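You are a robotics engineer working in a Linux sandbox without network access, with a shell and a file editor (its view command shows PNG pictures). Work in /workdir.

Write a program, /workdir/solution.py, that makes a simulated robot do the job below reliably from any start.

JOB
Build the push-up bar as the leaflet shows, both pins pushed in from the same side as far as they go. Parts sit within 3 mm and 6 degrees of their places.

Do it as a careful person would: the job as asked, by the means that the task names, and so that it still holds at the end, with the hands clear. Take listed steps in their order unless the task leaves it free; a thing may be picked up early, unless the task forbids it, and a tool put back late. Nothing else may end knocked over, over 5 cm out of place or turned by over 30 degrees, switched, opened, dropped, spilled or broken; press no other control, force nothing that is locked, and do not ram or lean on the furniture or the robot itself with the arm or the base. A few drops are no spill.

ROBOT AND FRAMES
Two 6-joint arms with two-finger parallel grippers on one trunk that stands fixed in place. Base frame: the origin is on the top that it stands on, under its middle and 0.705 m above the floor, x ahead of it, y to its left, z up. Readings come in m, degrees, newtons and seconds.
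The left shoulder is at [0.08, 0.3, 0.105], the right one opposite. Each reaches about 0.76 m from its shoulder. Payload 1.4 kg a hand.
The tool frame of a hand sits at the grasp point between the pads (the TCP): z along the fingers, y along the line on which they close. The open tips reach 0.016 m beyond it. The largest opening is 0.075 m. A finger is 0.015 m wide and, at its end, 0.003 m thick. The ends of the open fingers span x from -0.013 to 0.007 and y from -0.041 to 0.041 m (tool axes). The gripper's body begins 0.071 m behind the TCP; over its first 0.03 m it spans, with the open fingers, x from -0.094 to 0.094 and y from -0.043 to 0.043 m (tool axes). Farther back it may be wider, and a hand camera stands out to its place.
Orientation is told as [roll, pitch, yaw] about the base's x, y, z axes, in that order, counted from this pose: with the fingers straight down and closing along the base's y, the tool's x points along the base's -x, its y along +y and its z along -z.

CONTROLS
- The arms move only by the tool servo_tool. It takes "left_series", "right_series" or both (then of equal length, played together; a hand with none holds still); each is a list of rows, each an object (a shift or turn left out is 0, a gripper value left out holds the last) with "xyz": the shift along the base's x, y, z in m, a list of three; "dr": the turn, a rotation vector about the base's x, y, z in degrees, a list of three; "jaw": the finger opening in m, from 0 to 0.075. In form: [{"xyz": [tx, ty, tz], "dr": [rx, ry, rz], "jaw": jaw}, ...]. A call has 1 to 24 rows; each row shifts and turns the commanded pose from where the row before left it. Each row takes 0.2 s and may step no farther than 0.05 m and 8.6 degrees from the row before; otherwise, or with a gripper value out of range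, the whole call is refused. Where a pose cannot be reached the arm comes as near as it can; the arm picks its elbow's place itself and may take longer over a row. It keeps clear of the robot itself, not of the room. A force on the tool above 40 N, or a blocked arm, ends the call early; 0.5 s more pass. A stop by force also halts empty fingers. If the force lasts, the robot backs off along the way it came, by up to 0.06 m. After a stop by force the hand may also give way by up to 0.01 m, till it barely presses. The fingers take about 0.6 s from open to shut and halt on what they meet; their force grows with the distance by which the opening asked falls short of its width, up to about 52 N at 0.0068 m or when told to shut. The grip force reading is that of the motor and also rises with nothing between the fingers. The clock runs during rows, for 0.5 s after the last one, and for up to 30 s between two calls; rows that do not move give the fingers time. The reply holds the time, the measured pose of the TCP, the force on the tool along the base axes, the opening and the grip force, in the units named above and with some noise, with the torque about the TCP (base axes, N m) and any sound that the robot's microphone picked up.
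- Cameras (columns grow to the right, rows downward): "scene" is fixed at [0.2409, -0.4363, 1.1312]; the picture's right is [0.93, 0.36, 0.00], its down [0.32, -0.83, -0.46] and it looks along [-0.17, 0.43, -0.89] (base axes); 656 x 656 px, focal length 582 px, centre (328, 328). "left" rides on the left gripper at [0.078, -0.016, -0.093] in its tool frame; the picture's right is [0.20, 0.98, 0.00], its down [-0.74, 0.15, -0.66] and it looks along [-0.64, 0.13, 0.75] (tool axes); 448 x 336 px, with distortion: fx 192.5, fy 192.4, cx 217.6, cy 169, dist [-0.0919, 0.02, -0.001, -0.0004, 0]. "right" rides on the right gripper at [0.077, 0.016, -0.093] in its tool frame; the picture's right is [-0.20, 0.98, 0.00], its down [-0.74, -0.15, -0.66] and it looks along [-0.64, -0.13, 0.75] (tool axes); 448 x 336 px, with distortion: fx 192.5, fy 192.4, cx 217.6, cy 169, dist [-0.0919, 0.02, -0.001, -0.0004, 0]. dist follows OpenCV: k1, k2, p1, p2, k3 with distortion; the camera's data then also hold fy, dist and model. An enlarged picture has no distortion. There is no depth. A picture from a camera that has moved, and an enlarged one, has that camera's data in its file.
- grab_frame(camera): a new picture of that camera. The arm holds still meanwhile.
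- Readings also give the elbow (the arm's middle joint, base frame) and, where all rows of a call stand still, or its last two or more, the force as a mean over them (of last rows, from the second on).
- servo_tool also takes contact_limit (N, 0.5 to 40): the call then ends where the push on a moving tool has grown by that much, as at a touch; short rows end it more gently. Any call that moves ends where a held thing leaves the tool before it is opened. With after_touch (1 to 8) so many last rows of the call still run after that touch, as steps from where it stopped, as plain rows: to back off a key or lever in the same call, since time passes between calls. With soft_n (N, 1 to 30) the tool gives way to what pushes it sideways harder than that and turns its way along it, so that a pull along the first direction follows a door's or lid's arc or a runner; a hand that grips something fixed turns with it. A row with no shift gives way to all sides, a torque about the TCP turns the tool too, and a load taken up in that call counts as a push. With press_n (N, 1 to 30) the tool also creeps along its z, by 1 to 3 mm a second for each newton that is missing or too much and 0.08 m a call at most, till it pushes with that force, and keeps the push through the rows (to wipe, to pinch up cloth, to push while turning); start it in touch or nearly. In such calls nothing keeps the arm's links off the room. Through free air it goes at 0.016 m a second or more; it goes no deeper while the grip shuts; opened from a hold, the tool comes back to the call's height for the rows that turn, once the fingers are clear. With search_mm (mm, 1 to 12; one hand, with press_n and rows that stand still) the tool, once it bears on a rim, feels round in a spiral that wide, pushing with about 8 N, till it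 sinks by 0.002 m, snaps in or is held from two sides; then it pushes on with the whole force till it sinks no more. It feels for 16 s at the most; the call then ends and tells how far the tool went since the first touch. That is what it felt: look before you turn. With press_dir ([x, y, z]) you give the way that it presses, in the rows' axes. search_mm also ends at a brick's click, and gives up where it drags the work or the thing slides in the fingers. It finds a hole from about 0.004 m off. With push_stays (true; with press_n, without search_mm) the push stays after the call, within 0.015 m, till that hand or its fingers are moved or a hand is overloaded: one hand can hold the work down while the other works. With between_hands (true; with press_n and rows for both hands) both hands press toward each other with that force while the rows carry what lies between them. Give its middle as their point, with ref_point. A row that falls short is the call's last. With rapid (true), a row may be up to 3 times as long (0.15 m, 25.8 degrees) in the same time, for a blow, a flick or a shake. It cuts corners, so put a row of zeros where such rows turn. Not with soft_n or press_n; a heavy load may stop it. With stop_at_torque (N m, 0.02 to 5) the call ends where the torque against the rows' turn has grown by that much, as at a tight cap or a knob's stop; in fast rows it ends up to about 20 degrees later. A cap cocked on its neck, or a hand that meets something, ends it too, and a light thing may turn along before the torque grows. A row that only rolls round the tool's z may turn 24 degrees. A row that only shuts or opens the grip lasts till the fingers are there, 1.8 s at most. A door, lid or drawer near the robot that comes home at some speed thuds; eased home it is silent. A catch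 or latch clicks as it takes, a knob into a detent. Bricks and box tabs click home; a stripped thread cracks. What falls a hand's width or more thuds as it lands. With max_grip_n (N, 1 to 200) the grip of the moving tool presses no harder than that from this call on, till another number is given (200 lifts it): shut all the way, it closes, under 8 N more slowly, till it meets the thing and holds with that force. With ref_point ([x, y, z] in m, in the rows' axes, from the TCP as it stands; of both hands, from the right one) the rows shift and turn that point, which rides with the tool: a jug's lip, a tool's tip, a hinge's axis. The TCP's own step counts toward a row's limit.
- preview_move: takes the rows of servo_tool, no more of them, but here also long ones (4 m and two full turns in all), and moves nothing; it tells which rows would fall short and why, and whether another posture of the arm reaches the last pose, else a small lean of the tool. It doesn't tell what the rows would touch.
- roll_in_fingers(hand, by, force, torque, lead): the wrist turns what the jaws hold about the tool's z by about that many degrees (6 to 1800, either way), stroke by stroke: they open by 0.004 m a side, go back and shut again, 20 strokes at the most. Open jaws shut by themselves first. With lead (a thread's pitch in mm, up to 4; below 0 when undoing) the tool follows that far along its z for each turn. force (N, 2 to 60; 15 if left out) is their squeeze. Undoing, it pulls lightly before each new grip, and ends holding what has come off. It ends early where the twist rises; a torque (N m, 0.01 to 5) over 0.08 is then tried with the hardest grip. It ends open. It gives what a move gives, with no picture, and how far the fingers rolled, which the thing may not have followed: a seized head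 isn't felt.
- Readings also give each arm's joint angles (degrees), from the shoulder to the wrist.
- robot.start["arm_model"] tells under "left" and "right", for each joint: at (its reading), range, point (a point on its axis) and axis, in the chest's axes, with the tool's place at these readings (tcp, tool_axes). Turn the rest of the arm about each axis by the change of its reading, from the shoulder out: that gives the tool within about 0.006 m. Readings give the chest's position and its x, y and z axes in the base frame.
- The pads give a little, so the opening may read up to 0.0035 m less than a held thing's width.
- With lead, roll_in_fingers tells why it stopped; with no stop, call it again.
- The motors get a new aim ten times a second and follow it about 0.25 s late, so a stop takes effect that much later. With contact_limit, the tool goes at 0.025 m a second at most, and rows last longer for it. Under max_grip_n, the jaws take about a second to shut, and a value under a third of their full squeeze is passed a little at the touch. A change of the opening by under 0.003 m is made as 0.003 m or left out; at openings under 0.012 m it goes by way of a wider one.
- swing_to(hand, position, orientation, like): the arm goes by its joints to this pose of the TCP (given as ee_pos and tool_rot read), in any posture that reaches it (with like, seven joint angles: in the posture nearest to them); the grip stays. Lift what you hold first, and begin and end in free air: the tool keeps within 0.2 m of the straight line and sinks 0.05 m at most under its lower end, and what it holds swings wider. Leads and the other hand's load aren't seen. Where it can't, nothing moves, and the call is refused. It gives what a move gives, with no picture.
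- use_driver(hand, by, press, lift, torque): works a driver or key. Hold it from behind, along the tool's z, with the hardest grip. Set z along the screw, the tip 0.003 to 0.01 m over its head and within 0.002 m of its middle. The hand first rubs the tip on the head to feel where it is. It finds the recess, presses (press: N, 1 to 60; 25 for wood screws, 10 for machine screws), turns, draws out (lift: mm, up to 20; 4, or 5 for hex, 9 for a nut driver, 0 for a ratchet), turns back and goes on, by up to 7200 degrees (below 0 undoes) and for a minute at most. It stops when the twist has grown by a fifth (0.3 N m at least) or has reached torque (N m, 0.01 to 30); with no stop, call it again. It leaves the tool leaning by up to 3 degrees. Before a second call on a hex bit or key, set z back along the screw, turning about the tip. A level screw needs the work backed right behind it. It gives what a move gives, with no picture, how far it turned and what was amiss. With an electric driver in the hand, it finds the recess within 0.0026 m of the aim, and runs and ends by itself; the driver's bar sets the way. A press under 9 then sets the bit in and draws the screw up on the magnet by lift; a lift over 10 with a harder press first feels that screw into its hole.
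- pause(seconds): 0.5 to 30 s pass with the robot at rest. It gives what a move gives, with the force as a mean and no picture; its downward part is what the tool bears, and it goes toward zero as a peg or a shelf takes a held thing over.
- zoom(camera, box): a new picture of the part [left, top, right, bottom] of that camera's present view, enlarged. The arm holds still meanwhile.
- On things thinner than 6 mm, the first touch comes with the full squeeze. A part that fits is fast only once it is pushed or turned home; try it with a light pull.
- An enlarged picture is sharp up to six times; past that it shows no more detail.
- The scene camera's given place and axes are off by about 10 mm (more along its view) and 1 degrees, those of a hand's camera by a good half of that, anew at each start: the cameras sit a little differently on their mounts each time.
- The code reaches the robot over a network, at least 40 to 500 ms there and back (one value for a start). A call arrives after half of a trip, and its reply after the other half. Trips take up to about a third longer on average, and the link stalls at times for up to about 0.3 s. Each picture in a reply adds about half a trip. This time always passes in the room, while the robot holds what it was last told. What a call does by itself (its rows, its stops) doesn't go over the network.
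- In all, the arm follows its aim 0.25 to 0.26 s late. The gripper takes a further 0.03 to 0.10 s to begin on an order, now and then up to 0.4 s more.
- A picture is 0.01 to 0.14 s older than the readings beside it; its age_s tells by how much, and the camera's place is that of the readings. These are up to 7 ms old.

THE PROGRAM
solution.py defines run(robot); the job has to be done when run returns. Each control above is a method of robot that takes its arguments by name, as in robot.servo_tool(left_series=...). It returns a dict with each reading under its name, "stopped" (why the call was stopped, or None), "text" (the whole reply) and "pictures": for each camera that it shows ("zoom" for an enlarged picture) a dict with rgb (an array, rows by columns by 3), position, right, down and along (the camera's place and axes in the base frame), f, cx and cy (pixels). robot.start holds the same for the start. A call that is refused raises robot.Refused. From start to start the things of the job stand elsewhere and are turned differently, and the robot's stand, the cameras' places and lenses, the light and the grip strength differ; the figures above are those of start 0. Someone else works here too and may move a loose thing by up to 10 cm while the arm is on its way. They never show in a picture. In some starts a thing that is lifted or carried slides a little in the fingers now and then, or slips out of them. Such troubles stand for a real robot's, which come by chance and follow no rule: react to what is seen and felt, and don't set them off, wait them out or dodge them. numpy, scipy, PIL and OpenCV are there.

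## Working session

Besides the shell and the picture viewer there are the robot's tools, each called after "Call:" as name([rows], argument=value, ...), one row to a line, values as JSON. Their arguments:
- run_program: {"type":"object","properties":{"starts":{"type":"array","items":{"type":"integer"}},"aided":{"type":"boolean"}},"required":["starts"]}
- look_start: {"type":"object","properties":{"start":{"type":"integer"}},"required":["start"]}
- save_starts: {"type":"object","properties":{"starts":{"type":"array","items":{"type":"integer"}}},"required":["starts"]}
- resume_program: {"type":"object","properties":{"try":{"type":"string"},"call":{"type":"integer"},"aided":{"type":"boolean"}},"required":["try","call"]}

Start 0 reads:
clock: 0.0
left_ee_pos: [0.399, 0.2909, 0.1167]
left_tool_rot: [-1.4, -0.1, 0.4]
left_wrist_force: [-0.9, -0.2, -0.4]
left_ft_torque: [-0.02, -0.02, 0.0]
left_grip_width: 0.0751
left_gripper_force: 0.0
left_joint angles: [0.7, 24.8, 0.0, 76.2, 78.9, 88.6, 1.2]
left_elbow: [0.191, 0.2981, 0.345]
right_ee_pos: [0.3993, -0.2926, 0.1227]
right_tool_rot: [1.0, 0.4, -0.2]
right_wrist_force: [-0.8, -0.3, -0.6]
right_ft_torque: [0.01, -0.05, 0.0]
right_grip_width: 0.0751
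right_gripper_force: 0.1
right_joint angles: [0.7, 25.5, 0.0, 73.9, 81.0, 89.0, 0.9]
right_elbow: [0.1941, -0.298, 0.3431]
chest position: [-0.0, -0.0001, 0.1049]
chest axes: [[1.0, 0.0, 0.0], [0.0, 1.0, 0.0], [0.0, 0.0, 1.0]]
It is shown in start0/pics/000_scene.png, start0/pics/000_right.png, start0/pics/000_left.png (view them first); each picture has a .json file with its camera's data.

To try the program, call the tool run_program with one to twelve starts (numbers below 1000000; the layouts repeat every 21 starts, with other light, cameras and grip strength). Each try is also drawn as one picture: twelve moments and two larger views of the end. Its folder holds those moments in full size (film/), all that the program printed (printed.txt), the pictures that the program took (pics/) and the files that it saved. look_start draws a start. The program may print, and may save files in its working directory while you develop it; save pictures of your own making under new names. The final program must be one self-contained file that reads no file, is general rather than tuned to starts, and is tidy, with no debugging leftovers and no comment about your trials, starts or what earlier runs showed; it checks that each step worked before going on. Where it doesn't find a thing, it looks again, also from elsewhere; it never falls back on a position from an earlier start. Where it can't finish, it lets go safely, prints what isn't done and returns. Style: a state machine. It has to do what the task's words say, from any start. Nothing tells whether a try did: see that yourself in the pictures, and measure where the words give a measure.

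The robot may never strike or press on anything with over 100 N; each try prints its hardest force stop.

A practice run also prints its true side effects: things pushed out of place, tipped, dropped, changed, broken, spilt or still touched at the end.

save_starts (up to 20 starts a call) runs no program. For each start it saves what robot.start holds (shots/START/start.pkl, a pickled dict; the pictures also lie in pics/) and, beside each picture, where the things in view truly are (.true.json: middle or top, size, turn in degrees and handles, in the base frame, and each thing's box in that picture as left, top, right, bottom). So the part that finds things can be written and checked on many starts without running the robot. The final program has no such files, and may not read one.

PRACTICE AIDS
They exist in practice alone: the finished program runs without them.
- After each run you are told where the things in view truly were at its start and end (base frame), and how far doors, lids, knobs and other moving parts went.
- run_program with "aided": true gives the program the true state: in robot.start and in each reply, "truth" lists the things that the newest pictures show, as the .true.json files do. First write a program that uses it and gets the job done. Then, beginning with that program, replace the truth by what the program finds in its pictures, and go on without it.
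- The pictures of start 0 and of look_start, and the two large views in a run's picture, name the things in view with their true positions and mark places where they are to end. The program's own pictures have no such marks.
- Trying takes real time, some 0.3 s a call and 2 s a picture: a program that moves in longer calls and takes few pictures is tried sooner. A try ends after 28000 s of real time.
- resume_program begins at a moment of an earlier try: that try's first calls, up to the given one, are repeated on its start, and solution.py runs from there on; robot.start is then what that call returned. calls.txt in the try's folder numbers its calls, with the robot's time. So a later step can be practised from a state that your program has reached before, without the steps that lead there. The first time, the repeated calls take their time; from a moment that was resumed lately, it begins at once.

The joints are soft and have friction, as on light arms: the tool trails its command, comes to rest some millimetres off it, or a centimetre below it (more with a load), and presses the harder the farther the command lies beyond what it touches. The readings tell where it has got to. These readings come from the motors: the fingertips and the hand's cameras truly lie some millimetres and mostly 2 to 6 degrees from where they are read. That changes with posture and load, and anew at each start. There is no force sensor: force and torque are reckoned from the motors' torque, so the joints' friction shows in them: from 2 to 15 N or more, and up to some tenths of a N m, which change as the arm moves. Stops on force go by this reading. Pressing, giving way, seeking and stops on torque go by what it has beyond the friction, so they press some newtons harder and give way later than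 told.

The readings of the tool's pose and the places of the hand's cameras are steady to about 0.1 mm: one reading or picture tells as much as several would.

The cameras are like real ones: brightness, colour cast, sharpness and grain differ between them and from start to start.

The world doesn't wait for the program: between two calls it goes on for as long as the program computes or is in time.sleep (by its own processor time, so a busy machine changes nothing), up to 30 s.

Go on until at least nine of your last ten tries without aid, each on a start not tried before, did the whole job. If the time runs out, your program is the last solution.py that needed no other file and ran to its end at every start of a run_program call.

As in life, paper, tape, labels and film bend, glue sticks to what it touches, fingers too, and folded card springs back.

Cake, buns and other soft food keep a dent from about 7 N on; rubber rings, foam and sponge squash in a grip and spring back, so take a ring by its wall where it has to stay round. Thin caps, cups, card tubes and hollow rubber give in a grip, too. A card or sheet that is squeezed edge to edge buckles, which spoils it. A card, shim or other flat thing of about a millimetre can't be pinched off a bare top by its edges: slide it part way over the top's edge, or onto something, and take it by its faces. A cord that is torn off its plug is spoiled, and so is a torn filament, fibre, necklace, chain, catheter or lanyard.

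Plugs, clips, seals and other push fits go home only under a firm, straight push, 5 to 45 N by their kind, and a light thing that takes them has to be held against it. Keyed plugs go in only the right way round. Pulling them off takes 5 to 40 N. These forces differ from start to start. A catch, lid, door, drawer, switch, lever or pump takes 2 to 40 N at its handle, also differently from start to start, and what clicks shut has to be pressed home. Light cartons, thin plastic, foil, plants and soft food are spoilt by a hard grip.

```bash
cd /workdir; ls -laR . | head -50; for f in start0/pics/*.json; do echo $f; cat $f; echo; done; nproc; free -g; python3 -c "import cv2, scipy, numpy; print(cv2.__version__, scipy.__version__, numpy.__version__)"; pip list 2>/dev/null
```

```text
.:
total 16
drwxr-xr-x  4 agent agent 4096 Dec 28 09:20 .
drwxr-xr-x 22 root  root  4096 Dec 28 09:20 ..
drwxr-xr-x  2 agent agent 4096 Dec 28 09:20 pics
drwxr-xr-x  3 agent agent 4096 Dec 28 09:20 start0

./pics:
total 8
drwxr-xr-x 2 agent agent 4096 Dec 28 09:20 .
drwxr-xr-x 4 agent agent 4096 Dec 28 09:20 ..

./start0:
total 12
drwxr-xr-x 3 agent agent 4096 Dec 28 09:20 .
drwxr-xr-x 4 agent agent 4096 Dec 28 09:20 ..
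drwxr-xr-x 2 agent agent 4096 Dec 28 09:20 pics

./start0/pics:
total 1232
drwxr-xr-x 2 agent agent   4096 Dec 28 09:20 .
drwxr-xr-x 3 agent agent   4096 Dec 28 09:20 ..
-rw-r--r-- 1 agent agent    274 Jan  1  1970 000_left.json
-rw-r--r-- 1 agent agent 213654 Jan  1  1970 000_left.png
-rw-r--r-- 1 agent agent    276 Jan  1  1970 000_right.json
-rw-r--r-- 1 agent agent 235355 Jan  1  1970 000_right.png
-rw-r--r-- 1 agent agent    198 Jan  1  1970 000_scene.json
-rw-r--r-- 1 agent agent 785043 Jan  1  1970 000_scene.png
start0/pics/000_left.json
{"position": [0.3214, 0.276, 0.2105], "right": [-0.2088, 0.9777, -0.023], "down": [0.7365, 0.1726, 0.6541], "along": [0.6435, 0.1196, -0.7561], "f": 192.5, "cx": 217.6, "cy": 169.0, "fy": 192.4, "dist": [-0.0919, 0.02, -0.001, -0.0004, 0], "model": "radial", "age_s": 0.036}
start0/pics/000_right.json
{"position": [0.3225, -0.2771, 0.2177], "right": [0.2082, 0.978, 0.0157], "down": [0.7426, -0.1685, 0.6482], "along": [0.6366, -0.1233, -0.7613], "f": 192.5, "cx": 217.6, "cy": 169.0, "fy": 192.4, "dist": [-0.0919, 0.02, -0.001, -0.0004, 0], "model": "radial", "age_s": 0.032}
start0/pics/000_scene.json
{"position": [0.2409, -0.4363, 1.1312], "right": [0.9338, 0.3577, 0.0], "down": [0.3167, -0.8268, -0.4649], "along": [-0.1663, 0.4341, -0.8854], "f": 581.7, "cx": 328.0, "cy": 328.0, "age_s": 0.087}
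2
               total        used        free      shared  buff/cache   available
Mem:               3           0           3           0           0           3
Swap:              0           0           0
4.12.0 1.16.1 2.3.5
```

View /workdir/start0/pics/000_scene.png

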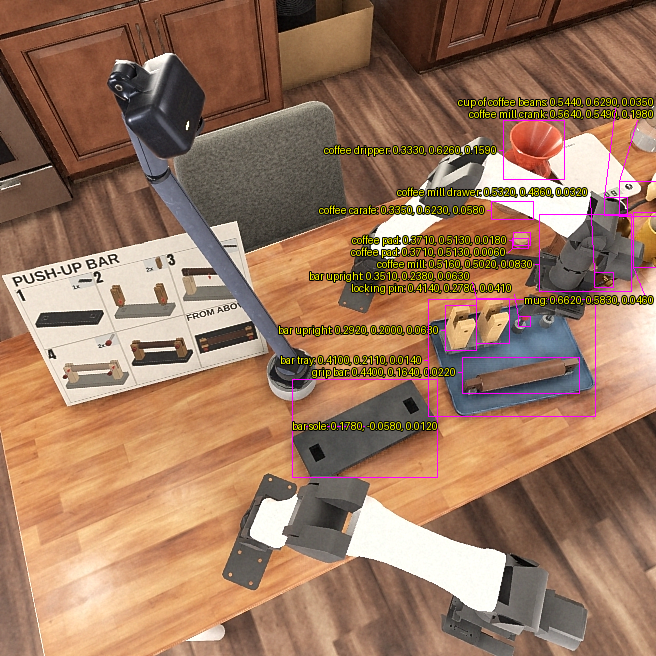

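View /workdir/start0/pics/000_right.png

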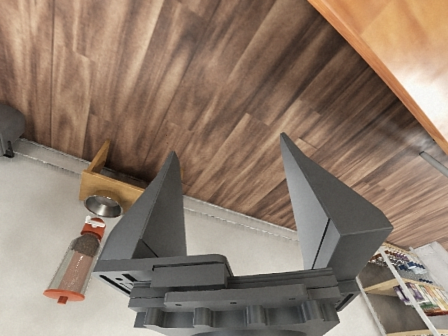

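View /workdir/start0/pics/000_left.png

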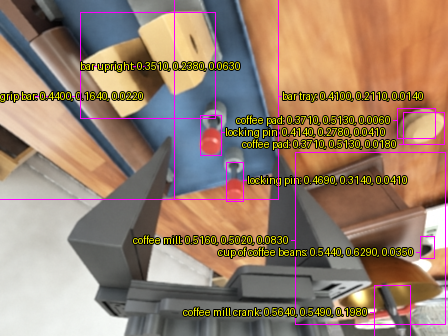

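Call:
save_starts(starts=[0,1,2,3,4,5,6,7,8,9,10,11,12,13,14,15,16,17,18,19])

```text
shots/0: start.pkl, pics/000_scene.true.json, pics/000_right.true.json, pics/000_left.true.json
shots/1: start.pkl, pics/000_scene.true.json, pics/000_right.true.json, pics/000_left.true.json
shots/2: start.pkl, pics/000_scene.true.json, pics/000_right.true.json, pics/000_left.true.json
shots/3: start.pkl, pics/000_scene.true.json, pics/000_right.true.json, pics/000_left.true.json
shots/4: start.pkl, pics/000_scene.true.json, pics/000_right.true.json, pics/000_left.true.json
shots/5: start.pkl, pics/000_scene.true.json, pics/000_right.true.json, pics/000_left.true.json
shots/6: start.pkl, pics/000_scene.true.json, pics/000_right.true.json, pics/000_left.true.json
shots/7: start.pkl, pics/000_scene.true.json, pics/000_right.true.json, pics/000_left.true.json
shots/8: start.pkl, pics/000_scene.true.json, pics/000_right.true.json, pics/000_left.true.json
shots/9: start.pkl, pics/000_scene.true.json, pics/000_right.true.json, pics/000_left.true.json
shots/10: start.pkl, pics/000_scene.true.json, pics/000_right.true.json, pics/000_left.true.json
shots/11: start.pkl, pics/000_scene.true.json, pics/000_right.true.json, pics/000_left.true.json
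shots/12: start.pkl, pics/000_scene.true.json, pics/000_right.true.json, pics/000_left.true.json
shots/13: start.pkl, pics/000_scene.true.json, pics/000_right.true.json, pics/000_left.true.json
shots/14: start.pkl, pics/000_scene.true.json, pics/000_right.true.json, pics/000_left.true.json
shots/15: start.pkl, pics/000_scene.true.json, pics/000_right.true.json, pics/000_left.true.json
shots/16: start.pkl, pics/000_scene.true.json, pics/000_right.true.json, pics/000_left.true.json
shots/17: start.pkl, pics/000_scene.true.json, pics/000_right.true.json, pics/000_left.true.json
shots/18: start.pkl, pics/000_scene.true.json, pics/000_right.true.json, pics/000_left.true.json
shots/19: start.pkl, pics/000_scene.true.json, pics/000_right.true.json, pics/000_left.true.json
```

Call:
look_start(start=1)

```text
clock: 0.0
left_ee_pos: [0.3997, 0.2918, 0.118]
left_tool_rot: [-1.4, -0.1, 0.3]
left_wrist_force: [-1.2, -0.4, -0.4]
left_ft_torque: [-0.02, 0.0, 0.01]
left_grip_width: 0.0751
left_gripper_force: 0.1
left_joint angles: [0.6, 24.9, 0.0, 75.7, 79.2, 88.6, 0.9]
left_elbow: [0.191, 0.299, 0.3439]
right_ee_pos: [0.399, -0.2925, 0.1252]
right_tool_rot: [1.0, 0.1, -0.4]
right_wrist_force: [0.6, -0.1, -0.7]
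right_ft_torque: [-0.03, -0.02, -0.01]
right_grip_width: 0.0751
right_gripper_force: 0.1
right_joint angles: [0.6, 25.2, 0.0, 73.7, 81.2, 89.0, 1.0]
right_elbow: [0.1921, -0.2991, 0.3441]
chest position: [-0.0001, -0.0, 0.105]
chest axes: [[1.0, 0.0, 0.0], [0.0, 1.0, 0.0], [0.0, 0.0, 1.0]]
pictures: runs/002_start1/pics/000_scene.png, runs/002_start1/pics/000_right.png, runs/002_start1/pics/000_left.png
```

```bash
cd /workdir; cat shots/0/pics/000_scene.true.json; echo; python3 -c "
import pickle
s=pickle.load(open('shots/0/start.pkl','rb'))
for k,v in s.items():
    if k=='pictures':
        for c,p in v.items(): print(c,{a:(b.shape if a=='rgb' else b) for a,b in p.items()})
    else: print(repr(k),v)
"; ls shots/0/pics
```

```text
{"time_s": 0.0, "things": [{"name": "bar sole", "centre": [0.178, -0.058, 0.012], "size": [0.27, 0.1, 0.024], "yaw": 48.0, "tilt": 0, "foot_top_z": [0.0, 0.024], "box": [292, 379, 437, 477]}, {"name": "grip bar", "centre": [0.44, 0.164, 0.022], "size": [0.24, 0.036, 0.036], "yaw": 33.0, "tilt": 0, "foot_top_z": [0.004, 0.04], "box": [462, 357, 579, 393]}, {"name": "bar upright", "centre": [0.292, 0.2, 0.063], "size": [0.03, 0.05, 0.116], "yaw": 33.0, "tilt": 0, "foot_top_z": [0.005, 0.121], "box": [445, 305, 476, 350]}, {"name": "locking pin", "centre": [0.414, 0.278, 0.041], "size": [0.018, 0.018, 0.074], "yaw": 33.0, "tilt": 180, "foot_top_z": [0.004, 0.078], "box": [518, 316, 530, 326]}, {"name": "bar upright", "centre": [0.351, 0.238, 0.063], "size": [0.03, 0.05, 0.116], "yaw": 33.0, "tilt": 0, "foot_top_z": [0.005, 0.121], "box": [476, 298, 509, 343]}, {"name": "locking pin", "centre": [0.469, 0.314, 0.041], "size": [0.018, 0.018, 0.074], "yaw": 33.0, "tilt": 180, "foot_top_z": [0.004, 0.078]}, {"name": "bar tray", "centre": [0.41, 0.211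, 0.014], "size": [0.3, 0.22, 0.028], "yaw": 33.0, "tilt": 0, "foot_top_z": [0.0, 0.028], "box": [428, 299, 595, 416]}, {"name": "coffee pad", "centre": [0.371, 0.513, 0.018], "size": [0.039, 0.039, 0.012], "yaw": 135.0, "tilt": 0, "foot_top_z": [0.012, 0.024], "box": [513, 232, 530, 245]}, {"name": "coffee pad", "centre": [0.371, 0.513, 0.006], "size": [0.039, 0.039, 0.012], "yaw": 135.0, "tilt": 0, "foot_top_z": [0.0, 0.012], "box": [512, 238, 528, 248]}, {"name": "coffee mill", "centre": [0.516, 0.502, 0.083], "size": [0.14, 0.14, 0.166], "yaw": 45.0, "tilt": 0, "foot_top_z": [0.0, 0.166], "box": [539, 214, 631, 291]}, {"name": "coffee mill drawer", "centre": [0.532, 0.486, 0.032], "handles": [[0.573, 0.445, 0.037]], "moves": "slides", "axis": [0.71, -0.71, 0.0], "now": 0.0, "shut_open": [0.0, 0.075], "box": [594, 272, 613, 287]}, {"name": "coffee mill crank", "centre": [0.564, 0.549, 0.198], "handles": [[0.576, 0.562, 0.216]], "moves": "turns", "axis": [0.0, 0.0, -1.0], "pivot": [0.516, 0.502, 0.17], "now": 0.0, "shut_open": [0.0, 360.0], "box": [619, 181, 656, 216]}, {"name": "coffee dripper", "centre": [0.333, 0.626, 0.159], "size": [0.143, 0.113, 0.086], "yaw": -55.0, "tilt": 0, "foot_top_z": [0.116, 0.202], "handles": [[0.369, 0.573, 0.166]], "box": [503, 120, 564, 179]}, {"name": "coffee carafe", "centre": [0.335, 0.623, 0.058], "size": [0.157, 0.12, 0.116], "yaw": -55.0, "tilt": 0, "foot_top_z": [0.0, 0.116], "handles": [[0.375, 0.565, 0.065]], "box": [491, 201, 533, 219]}, {"name": "cup of coffee beans", "centre": [0.544, 0.629, 0.035], "size": [0.064, 0.062, 0.07], "yaw": 135.0, "tilt": 0, "foot_top_z": [0.0, 0.07], "box": [604, 197, 627, 215]}, {"name": "mug", "centre": [0.662, 0.583, 0.046], "size": [0.119, 0.08, 0.092], "yaw": -75.0, "tilt": 0, "foot_top_z":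 [0.0, 0.092], "handles": [[0.676, 0.532, 0.052]], "box": [633, 212, 656, 267]}]}
'stopped' None
'text' clock: 0.0
left_ee_pos: [0.399, 0.2909, 0.1167]
left_tool_rot: [-1.4, -0.1, 0.4]
left_wrist_force: [-0.9, -0.2, -0.4]
left_ft_torque: [-0.02, -0.02, 0.0]
left_grip_width: 0.0751
left_gripper_force: 0.0
left_joint angles: [0.7, 24.8, 0.0, 76.2, 78.9, 88.6, 1.2]
left_elbow: [0.191, 0.2981, 0.345]
right_ee_pos: [0.3993, -0.2926, 0.1227]
right_tool_rot: [1.0, 0.4, -0.2]
right_wrist_force: [-0.8, -0.3, -0.6]
right_ft_torque: [0.01, -0.05, 0.0]
right_grip_width: 0.0751
right_gripper_force: 0.1
right_joint angles: [0.7, 25.5, 0.0, 73.9, 81.0, 89.0, 0.9]
right_elbow: [0.1941, -0.298, 0.3431]
chest position: [-0.0, -0.0001, 0.1049]
chest axes: [[1.0, 0.0, 0.0], [0.0, 1.0, 0.0], [0.0, 0.0, 1.0]]
'clock' 0.0
'left_ee_pos' [0.399, 0.2909, 0.1167]
'left_tool_rot' [-1.4, -0.1, 0.4]
'left_wrist_force' [-0.9, -0.2, -0.4]
'left_ft_torque' [-0.02, -0.02, 0.0]
'left_grip_width' 0.0751
'left_gripper_force' 0.0
'left_joint angles' [0.7, 24.8, 0.0, 76.2, 78.9, 88.6, 1.2]
'left_elbow' [0.191, 0.2981, 0.345]
'right_ee_pos' [0.3993, -0.2926, 0.1227]
'right_tool_rot' [1.0, 0.4, -0.2]
'right_wrist_force' [-0.8, -0.3, -0.6]
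'right_ft_torque' [0.01, -0.05, 0.0]
'right_grip_width' 0.0751
'right_gripper_force' 0.1
'right_joint angles' [0.7, 25.5, 0.0, 73.9, 81.0, 89.0, 0.9]
'right_elbow' [0.1941, -0.298, 0.3431]
'chest position' [-0.0, -0.0001, 0.1049]
'chest axes' [[1.0, 0.0, 0.0], [0.0, 1.0, 0.0], [0.0, 0.0, 1.0]]
scene {'position': array([ 0.2409, -0.4363,  1.1312]), 'right': array([0.9338, 0.3577, 0.    ]), 'down': array([ 0.3167, -0.8268, -0.4649]), 'along': array([-0.1663,  0.4341, -0.8854]), 'f': 581.7, 'cx': 328.0, 'cy': 328.0, 'age_s': 0.087, 'rgb': (656, 656, 3)}
right {'position': array([ 0.3225, -0.2771,  0.2177]), 'right': array([0.2082, 0.978 , 0.0157]), 'down': array([ 0.7426, -0.1685,  0.6482]), 'along': array([ 0.6366, -0.1233, -0.7613]), 'f': 192.5, 'cx': 217.6, 'cy': 169.0, 'fy': 192.4, 'dist': array([-0.0919,  0.02  , -0.001 , -0.0004,  0.    ]), 'model': 'radial', 'age_s': 0.032, 'rgb': (336, 448, 3)}
left {'position': array([0.3214, 0.276 , 0.2105]), 'right': array([-0.2088,  0.9777, -0.023 ]), 'down': array([0.7365, 0.1726, 0.6541]), 'along': array([ 0.6435,  0.1196, -0.7561]), 'f': 192.5, 'cx': 217.6, 'cy': 169.0, 'fy': 192.4, 'dist': array([-0.0919,  0.02  , -0.001 , -0.0004,  0.    ]), 'model': 'radial', 'age_s': 0.036, 'rgb': (336, 448, 3)}
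'arm_model' {'left': {'at': [0.74, 24.77, 0.0, 76.18, 78.9, 88.64, 1.16], 'range': [[-148.0, 173.0], [-88.0, 118.0], [0.0, 0.0], [2.0, 175.0], [-88.0, 88.0], [2.0, 178.0], [-118.0, 118.0]], 'point': [[0.06, 0.3, -0.0409], [0.08, 0.2997, 0.0], [0.08, 0.2997, 0.0], [0.1906, 0.2983, 0.2397], [0.4425, 0.295, 0.2521], [0.4822, 0.2946, 0.1782], [0.4428, 0.2942, 0.1428]], 'axis': [[0.0, 0.0, -1.0], [0.0129, 0.9999, 0.0], [0.0, 0.0, 0.0], [0.0129, 0.9999, 0.0], [0.0129, 0.9999, 0.0], [0.9999, -0.0129, 0.0025], [-0.0022, 0.0238, 0.9997]], 'slides': [False, False, False, False, False, False, False], 'tcp': [0.3991, 0.2908, 0.0118], 'tool_axes': [[-1.0, -0.0074, -0.002], [-0.0073, 0.9997, -0.0238], [0.0022, -0.0238, -0.9997]]}, 'right': {'at': [0.67, 25.47, 0.0, 73.88, 81.05, 89.02, 0.89], 'range': [[-148.0, 173.0], [-88.0, 118.0], [0.0, 0.0], [2.0, 175.0], [-88.0, 88.0], [2.0, 178.0], [-118.0, 118.0]], 'point': [[0.06, -0.3, -0.0409], [0.08, -0.2997, 0.0], [0.08, -0.2997, 0.0], [0.1935, -0.2984, 0.2384], [0.445, -0.2955, 0.2578], [0.484, -0.2951, 0.1835], [0.4443, -0.2949, 0.1485]], 'axis': [[0.0, 0.0, 1.0], [-0.0116, 0.9999, 0.0], [0.0, 0.0, 0.0], [-0.0116, 0.9999, 0.0], [-0.0116, 0.9999, 0.0], [-0.9999, -0.0116, 0.0069], [-0.0071, 0.0171, -0.9998]], 'slides': [False, False, False, False, False, False, False], 'tcp': [0.3993, -0.2925, 0.0178], 'tool_axes': [[-1.0, 0.0039, 0.0072], [0.004, 0.9998, 0.0171], [-0.0071, 0.0171, -0.9998]]}}
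000_left.json
000_left.png
000_left.true.json
000_right.json
000_right.png
000_right.true.json
000_scene.json
000_scene.png
000_scene.true.json
```

View /workdir/runs/002_start1/pics/000_scene.png

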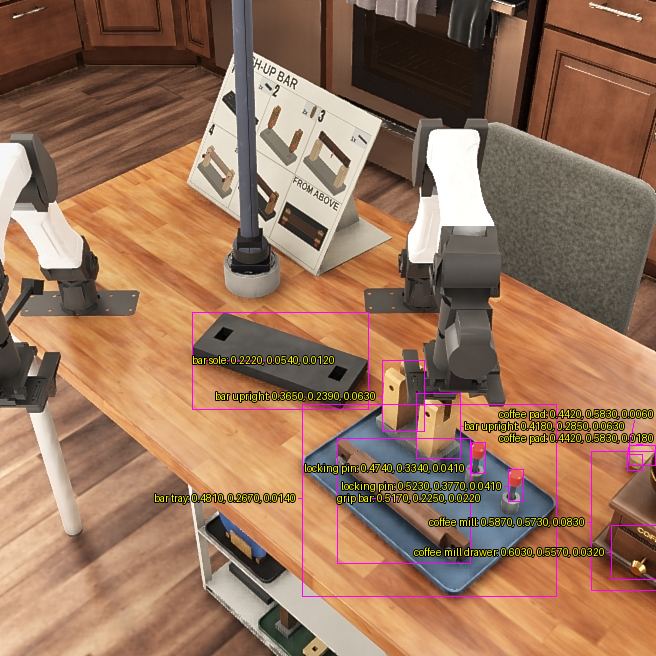

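```bash
cd /workdir; mkdir -p tmp; cat > tmp/mont.py <<'E'
import pickle,json,numpy as np,cv2
ims=[]
for i in range(20):
    s=pickle.load(open(f'shots/{i}/start.pkl','rb'))
    p=s['pictures']['scene']
    im=p['rgb'][:,:,::-1].copy()
    cv2.putText(im,str(i),(10,40),0,1.4,(0,255,0),3)
    ims.append(im)
    t=json.load(open(f'shots/{i}/pics/000_scene.true.json'))['things']
    print(i,'cam',p['position'],p['along'],p['f'],p['rgb'].shape, s['left_ee_pos'],s['right_ee_pos'])
    for o in t:
        if o['name'] in('bar sole','grip bar','bar upright','locking pin','bar tray'):
            print('   ',o['name'],o['centre'],o['size'],o['yaw'],o['tilt'],o.get('box'))
    print('    others',sorted(set(o['name'] for o in t if o['name'] not in('bar sole','grip bar','bar upright','locking pin','bar tray'))))
for k in range(5):
    g=[cv2.resize(x,(656,656)) for x in ims[4*k:4*k+4]]
    cv2.imwrite(f'tmp/m{k}.png',np.vstack([np.hstack(g[:2]),np.hstack(g[2:])]))
E
python3 tmp/mont.py
```

```text
0 cam [ 0.2409 -0.4363  1.1312] [-0.1663  0.4341 -0.8854] 581.7 (656, 656, 3) [0.399, 0.2909, 0.1167] [0.3993, -0.2926, 0.1227]
    bar sole [0.178, -0.058, 0.012] [0.27, 0.1, 0.024] 48.0 0 [292, 379, 437, 477]
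    grip bar [0.44, 0.164, 0.022] [0.24, 0.036, 0.036] 33.0 0 [462, 357, 579, 393]
    bar upright [0.292, 0.2, 0.063] [0.03, 0.05, 0.116] 33.0 0 [445, 305, 476, 350]
    locking pin [0.414, 0.278, 0.041] [0.018, 0.018, 0.074] 33.0 180 [518, 316, 530, 326]
    bar upright [0.351, 0.238, 0.063] [0.03, 0.05, 0.116] 33.0 0 [476, 298, 509, 343]
    locking pin [0.469, 0.314, 0.041] [0.018, 0.018, 0.074] 33.0 180 None
    bar tray [0.41, 0.211, 0.014] [0.3, 0.22, 0.028] 33.0 0 [428, 299, 595, 416]
    others ['coffee carafe', 'coffee dripper', 'coffee mill', 'coffee mill crank', 'coffee mill drawer', 'coffee pad', 'cup of coffee beans', 'mug']
1 cam [1.3209 0.1091 1.0292] [-0.7589  0.0053 -0.6512] 901.2 (656, 656, 3) [0.3997, 0.2918, 0.118] [0.399, -0.2925, 0.1252]
    bar sole [0.222, 0.054, 0.012] [0.27, 0.1, 0.024] 63.0 0 [192, 312, 368, 409]
    grip bar [0.517, 0.225, 0.022] [0.24, 0.036, 0.036] 41.0 0 [337, 438, 470, 563]
    bar upright [0.365, 0.239, 0.063] [0.03, 0.05, 0.116] 41.0 0 [382, 360, 424, 431]
    locking pin [0.474, 0.334, 0.041] [0.018, 0.018, 0.074] 41.0 180 [471, 442, 485, 473]
    bar upright [0.418, 0.285, 0.063] [0.03, 0.05, 0.116] 41.0 0 [416, 393, 460, 458]
    locking pin [0.523, 0.377, 0.041] [0.018, 0.018, 0.074] 41.0 180 [508, 469, 523, 501]
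    bar tray [0.481, 0.267, 0.014] [0.3, 0.22, 0.028] 41.0 0 [302, 404, 556, 596]
    others ['coffee carafe', 'coffee mill', 'coffee mill crank', 'coffee mill drawer', 'coffee pad']
2 cam [ 0.7629 -0.196   1.4259] [-0.3889  0.2166 -0.8955] 901.2 (656, 656, 3) [0.3993, 0.2927, 0.1249] [0.3999, -0.2927, 0.1256]
    bar sole [0.24, 0.066, 0.012] [0.27, 0.1, 0.024] 74.0 0 [228, 336, 397, 427]
    grip bar [0.518, 0.231, 0.022] [0.24, 0.036, 0.036] 45.0 0 [411, 446, 562, 500]
    bar upright [0.366, 0.235, 0.063] [0.03, 0.05, 0.116] 45.0 0 [425, 357, 456, 410]
    locking pin [0.469, 0.337, 0.041] [0.018, 0.018, 0.074] 45.0 180 [520, 402, 535, 419]
    bar upright [0.416, 0.284, 0.063] [0.03, 0.05, 0.116] 45.0 0 [466, 371, 490, 421]
    locking pin [0.515, 0.383, 0.041] [0.018, 0.018, 0.074] 45.0 180 [559, 411, 575, 429]
    bar tray [0.479, 0.27, 0.014] [0.3, 0.22, 0.028] 45.0 0 [388, 363, 590, 531]
    others ['coffee carafe', 'coffee mill', 'coffee mill crank', 'coffee mill drawer', 'coffee pad']
3 cam [ 0.2822 -0.4146  1.1266] [-0.1556  0.3388 -0.9279] 573.0 (656, 656, 3) [0.3966, 0.2929, 0.1248] [0.3998, -0.2929, 0.1227]
    bar sole [0.211, -0.041, 0.012] [0.27, 0.1, 0.024] 32.0 0 [307, 316, 447, 382]
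    grip bar [0.455, 0.155, 0.022] [0.24, 0.036, 0.036] 41.0 0 [465, 291, 581, 334]
    bar upright [0.304, 0.168, 0.063] [0.03, 0.05, 0.116] 41.0 0 [445, 246, 477, 292]
    locking pin [0.413, 0.264, 0.041] [0.018, 0.018, 0.074] 41.0 180 [518, 246, 532, 263]
    bar upright [0.356, 0.215, 0.063] [0.03, 0.05, 0.116] 41.0 0 [476, 237, 511, 283]
    locking pin [0.461, 0.307, 0.041] [0.018, 0.018, 0.074] 41.0 180 [546, 244, 560, 255]
    bar tray [0.419, 0.197, 0.014] [0.3, 0.22, 0.028] 41.0 0 [427, 239, 596, 358]
    others ['coffee carafe', 'coffee dripper', 'coffee mill', 'coffee mill crank', 'coffee mill drawer', 'coffee pad', 'cup of coffee beans', 'mug']
4 cam [-0.0519 -0.6544  0.8795] [ 0.1768  0.6822 -0.7094] 631.9 (656, 656, 3) [0.3997, 0.2955, 0.1166] [0.3995, -0.2917, 0.124]
    bar sole [0.213, 0.004, 0.012] [0.27, 0.1, 0.024] 47.0 0 [309, 330, 425, 463]
    grip bar [0.527, 0.225, 0.022] [0.24, 0.036, 0.036] 38.0 0 [449, 243, 509, 318]
    bar upright [0.377, 0.246, 0.063] [0.03, 0.05, 0.116] 38.0 0 [395, 239, 428, 294]
    locking pin [0.49, 0.336, 0.041] [0.018, 0.018, 0.074] 38.0 180 [443, 232, 451, 250]
    bar upright [0.432, 0.29, 0.063] [0.03, 0.05, 0.116] 38.0 0 [415, 226, 445, 276]
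    locking pin [0.541, 0.377, 0.041] [0.018, 0.018, 0.074] 38.0 180 None
    bar tray [0.493, 0.268, 0.014] [0.3, 0.22, 0.028] 38.0 0 [378, 229, 530, 333]
    others ['coffee carafe', 'coffee dripper', 'coffee mill', 'coffee mill crank', 'coffee mill drawer', 'coffee pad']
5 cam [ 0.4271 -0.2077  1.1436] [-0.258   0.1937 -0.9465] 683.0 (656, 656, 3) [0.3985, 0.2925, 0.1067] [0.4006, -0.2933, 0.1223]
    bar sole [0.16, -0.044, 0.012] [0.27, 0.1, 0.024] 35.0 0 [224, 320, 394, 424]
    grip bar [0.451, 0.163, 0.022] [0.24, 0.036, 0.036] 50.0 0 [442, 420, 595, 448]
    bar upright [0.3, 0.153, 0.063] [0.03, 0.05, 0.116] 50.0 0 [443, 334, 473, 381]
    locking pin [0.393, 0.264, 0.041] [0.018, 0.018, 0.074] 50.0 180 [536, 356, 551, 373]
    bar upright [0.345, 0.207, 0.063] [0.03, 0.05, 0.116] 50.0 0 [485, 336, 518, 383]
    locking pin [0.435, 0.314, 0.041] [0.018, 0.018, 0.074] 50.0 180 [576, 365, 586, 374]
    bar tray [0.409, 0.198, 0.014] [0.3, 0.22, 0.028] 50.0 0 [423, 336, 608, 474]
    others ['coffee carafe', 'coffee mill', 'coffee mill crank', 'coffee pad', 'cup of coffee beans', 'mug']
6 cam [ 0.3214 -0.4766  1.474 ] [-0.1465  0.3051 -0.941 ] 775.4 (656, 656, 3) [0.3996, 0.292, 0.1158] [0.4003, -0.2925, 0.1224]
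    bar sole [0.183, 0.0, 0.012] [0.27, 0.1, 0.024] 45.0 0 [297, 303, 444, 395]
    grip bar [0.462, 0.158, 0.022] [0.24, 0.036, 0.036] 47.0 0 [475, 308, 592, 362]
    bar upright [0.31, 0.157, 0.063] [0.03, 0.05, 0.116] 47.0 0 [449, 273, 481, 319]
    locking pin [0.409, 0.263, 0.041] [0.018, 0.018, 0.074] 47.0 180 [524, 267, 537, 282]
    bar upright [0.358, 0.208, 0.063] [0.03, 0.05, 0.116] 47.0 0 [480, 260, 515, 307]
    locking pin [0.453, 0.31, 0.041] [0.018, 0.018, 0.074] 47.0 180 None
    bar tray [0.422, 0.196, 0.014] [0.3, 0.22, 0.028] 47.0 0 [430, 246, 610, 388]
    others ['coffee carafe', 'coffee dripper', 'coffee mill', 'coffee mill crank', 'coffee pad', 'cup of coffee beans']
7 cam [0.9953 0.2076 0.6836] [-0.7753 -0.0874 -0.6256] 591.9 (656, 656, 3) [0.1881, 0.5282, 0.1302] [0.4005, -0.292, 0.1257]
    bar sole [0.209, -0.015, 0.012] [0.27, 0.1, 0.024] 64.0 0 [168, 291, 323, 382]
    grip bar [0.478, 0.191, 0.022] [0.24, 0.036, 0.036] 35.0 0 [305, 395, 403, 536]
    bar upright [0.329, 0.221, 0.063] [0.03, 0.05, 0.116] 36.0 0 [356, 329, 398, 398]
    locking pin [0.448, 0.304, 0.041] [0.018, 0.018, 0.074] 35.0 180 [426, 419, 441, 451]
    bar upright [0.387, 0.261, 0.063] [0.03, 0.05, 0.116] 35.0 0 [380, 356, 426, 428]
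    locking pin [0.502, 0.341, 0.041] [0.018, 0.018, 0.074] 35.0 180 [455, 452, 472, 484]
    bar tray [0.447, 0.236, 0.014] [0.3, 0.22, 0.028] 35.0 0 [272, 376, 505, 569]
    others ['coffee carafe', 'coffee dripper', 'coffee mill', 'coffee mill crank', 'coffee mill drawer', 'coffee pad', 'cup of coffee beans']
8 cam [ 0.667  -0.369   1.4184] [-0.3117  0.3045 -0.9001] 859.8 (656, 656, 3) [0.4004, 0.2951, 0.1281] [0.4003, -0.2924, 0.1293]
    bar sole [0.253, 0.051, 0.012] [0.27, 0.1, 0.024] 22.0 0 [250, 319, 413, 425]
    grip bar [0.527, 0.228, 0.022] [0.24, 0.036, 0.036] 44.0 0 [445, 395, 589, 418]
    bar upright [0.375, 0.234, 0.063] [0.03, 0.05, 0.116] 44.0 0 [443, 311, 470, 360]
    locking pin [0.479, 0.335, 0.041] [0.018, 0.018, 0.074] 44.0 180 [532, 334, 546, 350]
    bar upright [0.425, 0.283, 0.063] [0.03, 0.05, 0.116] 44.0 0 [483, 311, 511, 360]
    locking pin [0.526, 0.38, 0.041] [0.018, 0.018, 0.074] 44.0 180 [569, 332, 584, 351]
    bar tray [0.489, 0.267, 0.014] [0.3, 0.22, 0.028] 44.0 0 [425, 322, 604, 442]
    others ['coffee carafe', 'coffee dripper', 'coffee mill', 'coffee mill crank', 'coffee mill drawer', 'coffee pad']
9 cam [0.9248 0.2016 0.8245] [-0.6735 -0.2038 -0.7105] 709.8 (656, 656, 3) [0.3988, 0.2928, 0.115] [0.401, -0.2931, 0.1226]
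    bar sole [0.169, -0.046, 0.012] [0.27, 0.1, 0.024] 48.0 0 [253, 276, 391, 410]
    grip bar [0.441, 0.153, 0.022] [0.24, 0.036, 0.036] 35.0 0 [364, 428, 445, 603]
    bar upright [0.292, 0.184, 0.063] [0.03, 0.05, 0.116] 35.0 0 [425, 369, 475, 439]
    locking pin [0.411, 0.267, 0.041] [0.018, 0.018, 0.074] 35.0 180 [489, 495, 503, 514]
    bar upright [0.35, 0.224, 0.063] [0.03, 0.05, 0.116] 35.0 0 [445, 408, 496, 479]
    locking pin [0.465, 0.304, 0.041] [0.018, 0.018, 0.074] 35.0 180 [513, 528, 532, 559]
    bar tray [0.41, 0.199, 0.014] [0.3, 0.22, 0.028] 35.0 0 [328, 408, 568, 636]
    others ['coffee carafe', 'coffee mill', 'coffee mill crank', 'coffee mill drawer', 'coffee pad', 'cup of coffee beans']
10 cam [1.1052 0.1437 0.7257] [-0.793  -0.0309 -0.6085] 836.7 (656, 656, 3) [0.4002, 0.2918, 0.1253] [0.3993, -0.2911, 0.1251]
    bar sole [0.2, 0.026, 0.012] [0.27, 0.1, 0.024] 45.0 0 [188, 272, 370, 403]
    grip bar [0.514, 0.241, 0.022] [0.24, 0.036, 0.036] 48.0 0 [360, 440, 549, 594]
    bar upright [0.362, 0.238, 0.063] [0.03, 0.05, 0.116] 48.0 0 [413, 337, 460, 430]
    locking pin [0.46, 0.345, 0.041] [0.018, 0.018, 0.074] 48.0 180 [534, 437, 553, 478]
    bar upright [0.409, 0.289, 0.063] [0.03, 0.05, 0.116] 48.0 0 [459, 378, 517, 461]
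    locking pin [0.504, 0.393, 0.041] [0.018, 0.018, 0.074] 48.0 180 [585, 468, 608, 511]
    bar tray [0.474, 0.278, 0.014] [0.3, 0.22, 0.028] 48.0 0 [317, 397, 645, 639]
    others ['coffee carafe', 'coffee mill', 'coffee mill crank', 'coffee pad']
11 cam [-0.0475 -0.6759  0.8813] [ 0.1491  0.6972 -0.7012] 620.6 (656, 656, 3) [0.4008, 0.2923, 0.114] [0.4012, -0.2936, 0.1221]
    bar sole [0.193, -0.008, 0.012] [0.27, 0.1, 0.024] 36.0 0 [322, 338, 461, 464]
    grip bar [0.482, 0.188, 0.022] [0.24, 0.036, 0.036] 42.0 0 [473, 258, 531, 337]
    bar upright [0.33, 0.199, 0.063] [0.03, 0.05, 0.116] 42.0 0 [416, 258, 450, 313]
    locking pin [0.437, 0.296, 0.041] [0.018, 0.018, 0.074] 42.0 180 [464, 246, 471, 267]
    bar upright [0.381, 0.245, 0.064] [0.03, 0.05, 0.116] 42.0 2 [434, 241, 466, 294]
    locking pin [0.485, 0.34, 0.041] [0.018, 0.018, 0.074] 42.0 180 [475, 237, 484, 251]
    bar tray [0.445, 0.229, 0.014] [0.3, 0.22, 0.028] 42.0 0 [398, 242, 553, 350]
    others ['coffee carafe', 'coffee dripper', 'coffee mill', 'coffee mill crank', 'coffee pad', 'cup of coffee beans']
12 cam [ 0.3889 -0.4248  1.1172] [-0.2559  0.3608 -0.8968] 607.5 (656, 656, 3) [0.3998, 0.2922, 0.1279] [0.4004, -0.2922, 0.1295]
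    bar sole [0.167, -0.064, 0.012] [0.27, 0.1, 0.024] 63.0 0 [280, 324, 429, 421]
    grip bar [0.436, 0.167, 0.022] [0.24, 0.036, 0.036] 34.0 0 [473, 348, 605, 367]
    bar upright [0.288, 0.198, 0.063] [0.03, 0.05, 0.116] 34.0 0 [469, 271, 498, 318]
    locking pin [0.407, 0.28, 0.041] [0.018, 0.018, 0.074] 34.0 180 [549, 292, 564, 308]
    bar upright [0.345, 0.238, 0.063] [0.03, 0.05, 0.116] 34.0 0 [504, 272, 536, 318]
    locking pin [0.461, 0.317, 0.041] [0.018, 0.018, 0.074] 34.0 180 [582, 300, 591, 308]
    bar tray [0.405, 0.212, 0.014] [0.3, 0.22, 0.028] 34.0 0 [452, 285, 618, 388]
    others ['coffee carafe', 'coffee dripper', 'coffee mill', 'coffee mill crank', 'coffee mill drawer', 'coffee pad', 'cup of coffee beans']
13 cam [ 0.3902 -0.3941  1.122 ] [-0.2477  0.3247 -0.9128] 611.4 (656, 656, 3) [0.3986, 0.2926, 0.1251] [0.3981, -0.2923, 0.1257]
    bar sole [0.166, -0.083, 0.012] [0.27, 0.1, 0.024] 72.0 0 [278, 338, 411, 449]
    grip bar [0.436, 0.143, 0.022] [0.24, 0.036, 0.036] 26.0 0 [458, 368, 591, 402]
    bar upright [0.293, 0.195, 0.063] [0.03, 0.05, 0.116] 26.0 0 [464, 290, 493, 337]
    locking pin [0.423, 0.259, 0.041] [0.018, 0.018, 0.074] 26.0 180 [545, 320, 560, 338]
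    bar upright [0.356, 0.226, 0.063] [0.03, 0.05, 0.116] 26.0 0 [500, 296, 531, 343]
    locking pin [0.482, 0.288, 0.041] [0.018, 0.018, 0.074] 26.0 180 [578, 326, 595, 343]
    bar tray [0.412, 0.192, 0.014] [0.3, 0.22, 0.028] 26.0 0 [441, 301, 601, 427]
    others ['coffee dripper', 'coffee mill', 'coffee mill crank', 'coffee mill drawer', 'coffee pad', 'cup of coffee beans']
14 cam [ 0.4963 -0.125   1.1513] [-0.2689  0.1828 -0.9457] 701.1 (656, 656, 3) [0.4003, 0.2921, 0.1266] [0.4009, -0.2921, 0.1261]
    bar sole [0.247, 0.038, 0.012] [0.27, 0.1, 0.024] 24.0 0 [242, 319, 413, 455]
    grip bar [0.51, 0.231, 0.022] [0.24, 0.036, 0.036] 41.0 0 [443, 426, 599, 478]
    bar upright [0.359, 0.246, 0.063] [0.03, 0.05, 0.116] 41.0 0 [457, 337, 494, 387]
    locking pin [0.469, 0.341, 0.041] [0.018, 0.018, 0.074] 41.0 180 None
    bar upright [0.412, 0.292, 0.063] [0.03, 0.05, 0.116] 41.0 0 [499, 348, 535, 398]
    locking pin [0.518, 0.383, 0.041] [0.018, 0.018, 0.074] 41.0 180 [593, 399, 602, 406]
    bar tray [0.474, 0.273, 0.014] [0.3, 0.22, 0.028] 41.0 0 [421, 338, 622, 511]
    others ['coffee carafe', 'coffee mill', 'coffee mill crank', 'coffee pad']
15 cam [-0.1786 -0.9864  1.1063] [ 0.181   0.7132 -0.6772] 861.4 (656, 656, 3) [0.3985, 0.2921, 0.1167] [0.4, -0.2927, 0.123]
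    bar sole [0.175, -0.031, 0.012] [0.27, 0.1, 0.024] 47.0 0 [333, 323, 453, 451]
    grip bar [0.445, 0.173, 0.022] [0.24, 0.036, 0.036] 41.0 0 [465, 242, 528, 318]
    bar upright [0.294, 0.186, 0.063] [0.03, 0.05, 0.116] 41.0 0 [407, 241, 441, 298]
    locking pin [0.402, 0.282, 0.041] [0.018, 0.018, 0.074] 41.0 180 [456, 226, 465, 250]
    bar upright [0.346, 0.232, 0.063] [0.03, 0.05, 0.116] 41.0 0 [426, 222, 459, 279]
    locking pin [0.451, 0.325, 0.041] [0.018, 0.018, 0.074] 41.0 180 [471, 219, 479, 234]
    bar tray [0.409, 0.214, 0.014] [0.3, 0.22, 0.028] 41.0 0 [388, 221, 552, 330]
    others ['coffee carafe', 'coffee dripper', 'coffee mill', 'coffee mill crank', 'coffee pad', 'cup of coffee beans', 'mug']
16 cam [ 0.5866 -0.1061  1.1142] [-0.3693  0.1734 -0.913 ] 758.2 (656, 656, 3) [0.3998, 0.2924, 0.1202] [0.4003, -0.2928, 0.1222]
    bar sole [0.235, 0.0, 0.012] [0.27, 0.1, 0.024] 38.0 0 [181, 339, 375, 480]
    grip bar [0.483, 0.196, 0.022] [0.24, 0.036, 0.036] 45.0 0 [394, 466, 568, 538]
    bar upright [0.331, 0.199, 0.063] [0.03, 0.05, 0.116] 45.0 0 [414, 366, 454, 426]
    locking pin [0.433, 0.302, 0.041] [0.018, 0.018, 0.074] 45.0 180 [528, 422, 538, 429]
    bar upright [0.379, 0.248, 0.064] [0.03, 0.05, 0.116] 45.0 3 [460, 381, 501, 441]
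    locking pin [0.479, 0.348, 0.041] [0.018, 0.018, 0.074] 45.0 180 None
    bar tray [0.444, 0.235, 0.014] [0.3, 0.22, 0.028] 45.0 0 [366, 370, 600, 577]
    others ['coffee carafe', 'coffee mill', 'coffee mill crank', 'coffee pad', 'cup of coffee beans']
17 cam [ 0.2206 -0.5161  1.4673] [-0.0862  0.3185 -0.944 ] 771.7 (656, 656, 3) [0.3988, 0.2925, 0.1129] [0.3991, -0.2928, 0.1228]
    bar sole [0.152, -0.072, 0.012] [0.27, 0.1, 0.024] 26.0 0 [278, 321, 423, 395]
    grip bar [0.44, 0.168, 0.022] [0.24, 0.036, 0.036] 43.0 0 [464, 254, 572, 316]
    bar upright [0.288, 0.177, 0.063] [0.03, 0.05, 0.116] 43.0 0 [434, 229, 467, 275]
    locking pin [0.395, 0.276, 0.041] [0.018, 0.018, 0.074] 43.0 180 [505, 217, 517, 234]
    bar upright [0.34, 0.225, 0.063] [0.03, 0.05, 0.116] 43.0 0 [463, 214, 498, 261]
    locking pin [0.443, 0.32, 0.041] [0.018, 0.018, 0.074] 43.0 180 [534, 204, 545, 212]
    bar tray [0.403, 0.208, 0.014] [0.3, 0.22, 0.028] 43.0 0 [416, 197, 590, 340]
    others ['coffee carafe', 'coffee dripper', 'coffee mill', 'coffee mill crank', 'coffee pad', 'cup of coffee beans', 'mug']
18 cam [ 0.2899 -0.3273  1.1484] [-0.1482  0.2441 -0.9584] 585.2 (656, 656, 3) [0.4002, 0.2921, 0.1214] [0.3972, -0.2924, 0.1268]
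    bar sole [0.151, -0.054, 0.012] [0.27, 0.1, 0.024] 30.0 0 [276, 307, 413, 360]
    grip bar [0.463, 0.156, 0.022] [0.24, 0.036, 0.036] 38.0 0 [471, 310, 597, 338]
    bar upright [0.312, 0.177, 0.063] [0.03, 0.05, 0.116] 38.0 0 [462, 248, 493, 291]
    locking pin [0.426, 0.267, 0.041] [0.018, 0.018, 0.074] 38.0 180 [539, 257, 555, 272]
    bar upright [0.367, 0.221, 0.063] [0.03, 0.05, 0.116] 38.0 0 [495, 244, 530, 287]
    locking pin [0.477, 0.308, 0.041] [0.018, 0.018, 0.074] 38.0 180 None
    bar tray [0.429, 0.199, 0.014] [0.3, 0.22, 0.028] 38.0 0 [444, 243, 609, 361]
    others ['coffee carafe', 'coffee dripper', 'coffee mill', 'coffee mill crank', 'coffee mill drawer', 'coffee pad', 'cup of coffee beans']
19 cam [ 0.1384 -0.6408  0.9612] [-0.0073  0.6358 -0.7718] 584.0 (656, 656, 3) [0.3974, 0.2927, 0.1506] [0.3995, -0.2932, 0.1238]
    bar sole [0.218, 0.035, 0.012] [0.27, 0.1, 0.024] 32.0 0 [302, 316, 441, 415]
    grip bar [0.518, 0.231, 0.022] [0.24, 0.036, 0.036] 45.0 0 [468, 252, 538, 323]
    bar upright [0.366, 0.235, 0.063] [0.03, 0.05, 0.116] 45.0 0 [422, 245, 455, 295]
    locking pin [0.469, 0.337, 0.041] [0.018, 0.018, 0.074] 45.0 180 [472, 233, 482, 253]
    bar upright [0.416, 0.284, 0.063] [0.03, 0.05, 0.116] 45.0 0 [443, 229, 474, 279]
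    locking pin [0.515, 0.383, 0.041] [0.018, 0.018, 0.074] 45.0 180 [488, 221, 499, 239]
    bar tray [0.479, 0.27, 0.014] [0.3, 0.22, 0.028] 45.0 0 [405, 226, 558, 341]
    others ['coffee carafe', 'coffee dripper', 'coffee mill', 'coffee mill crank', 'coffee mill drawer', 'coffee pad']
```

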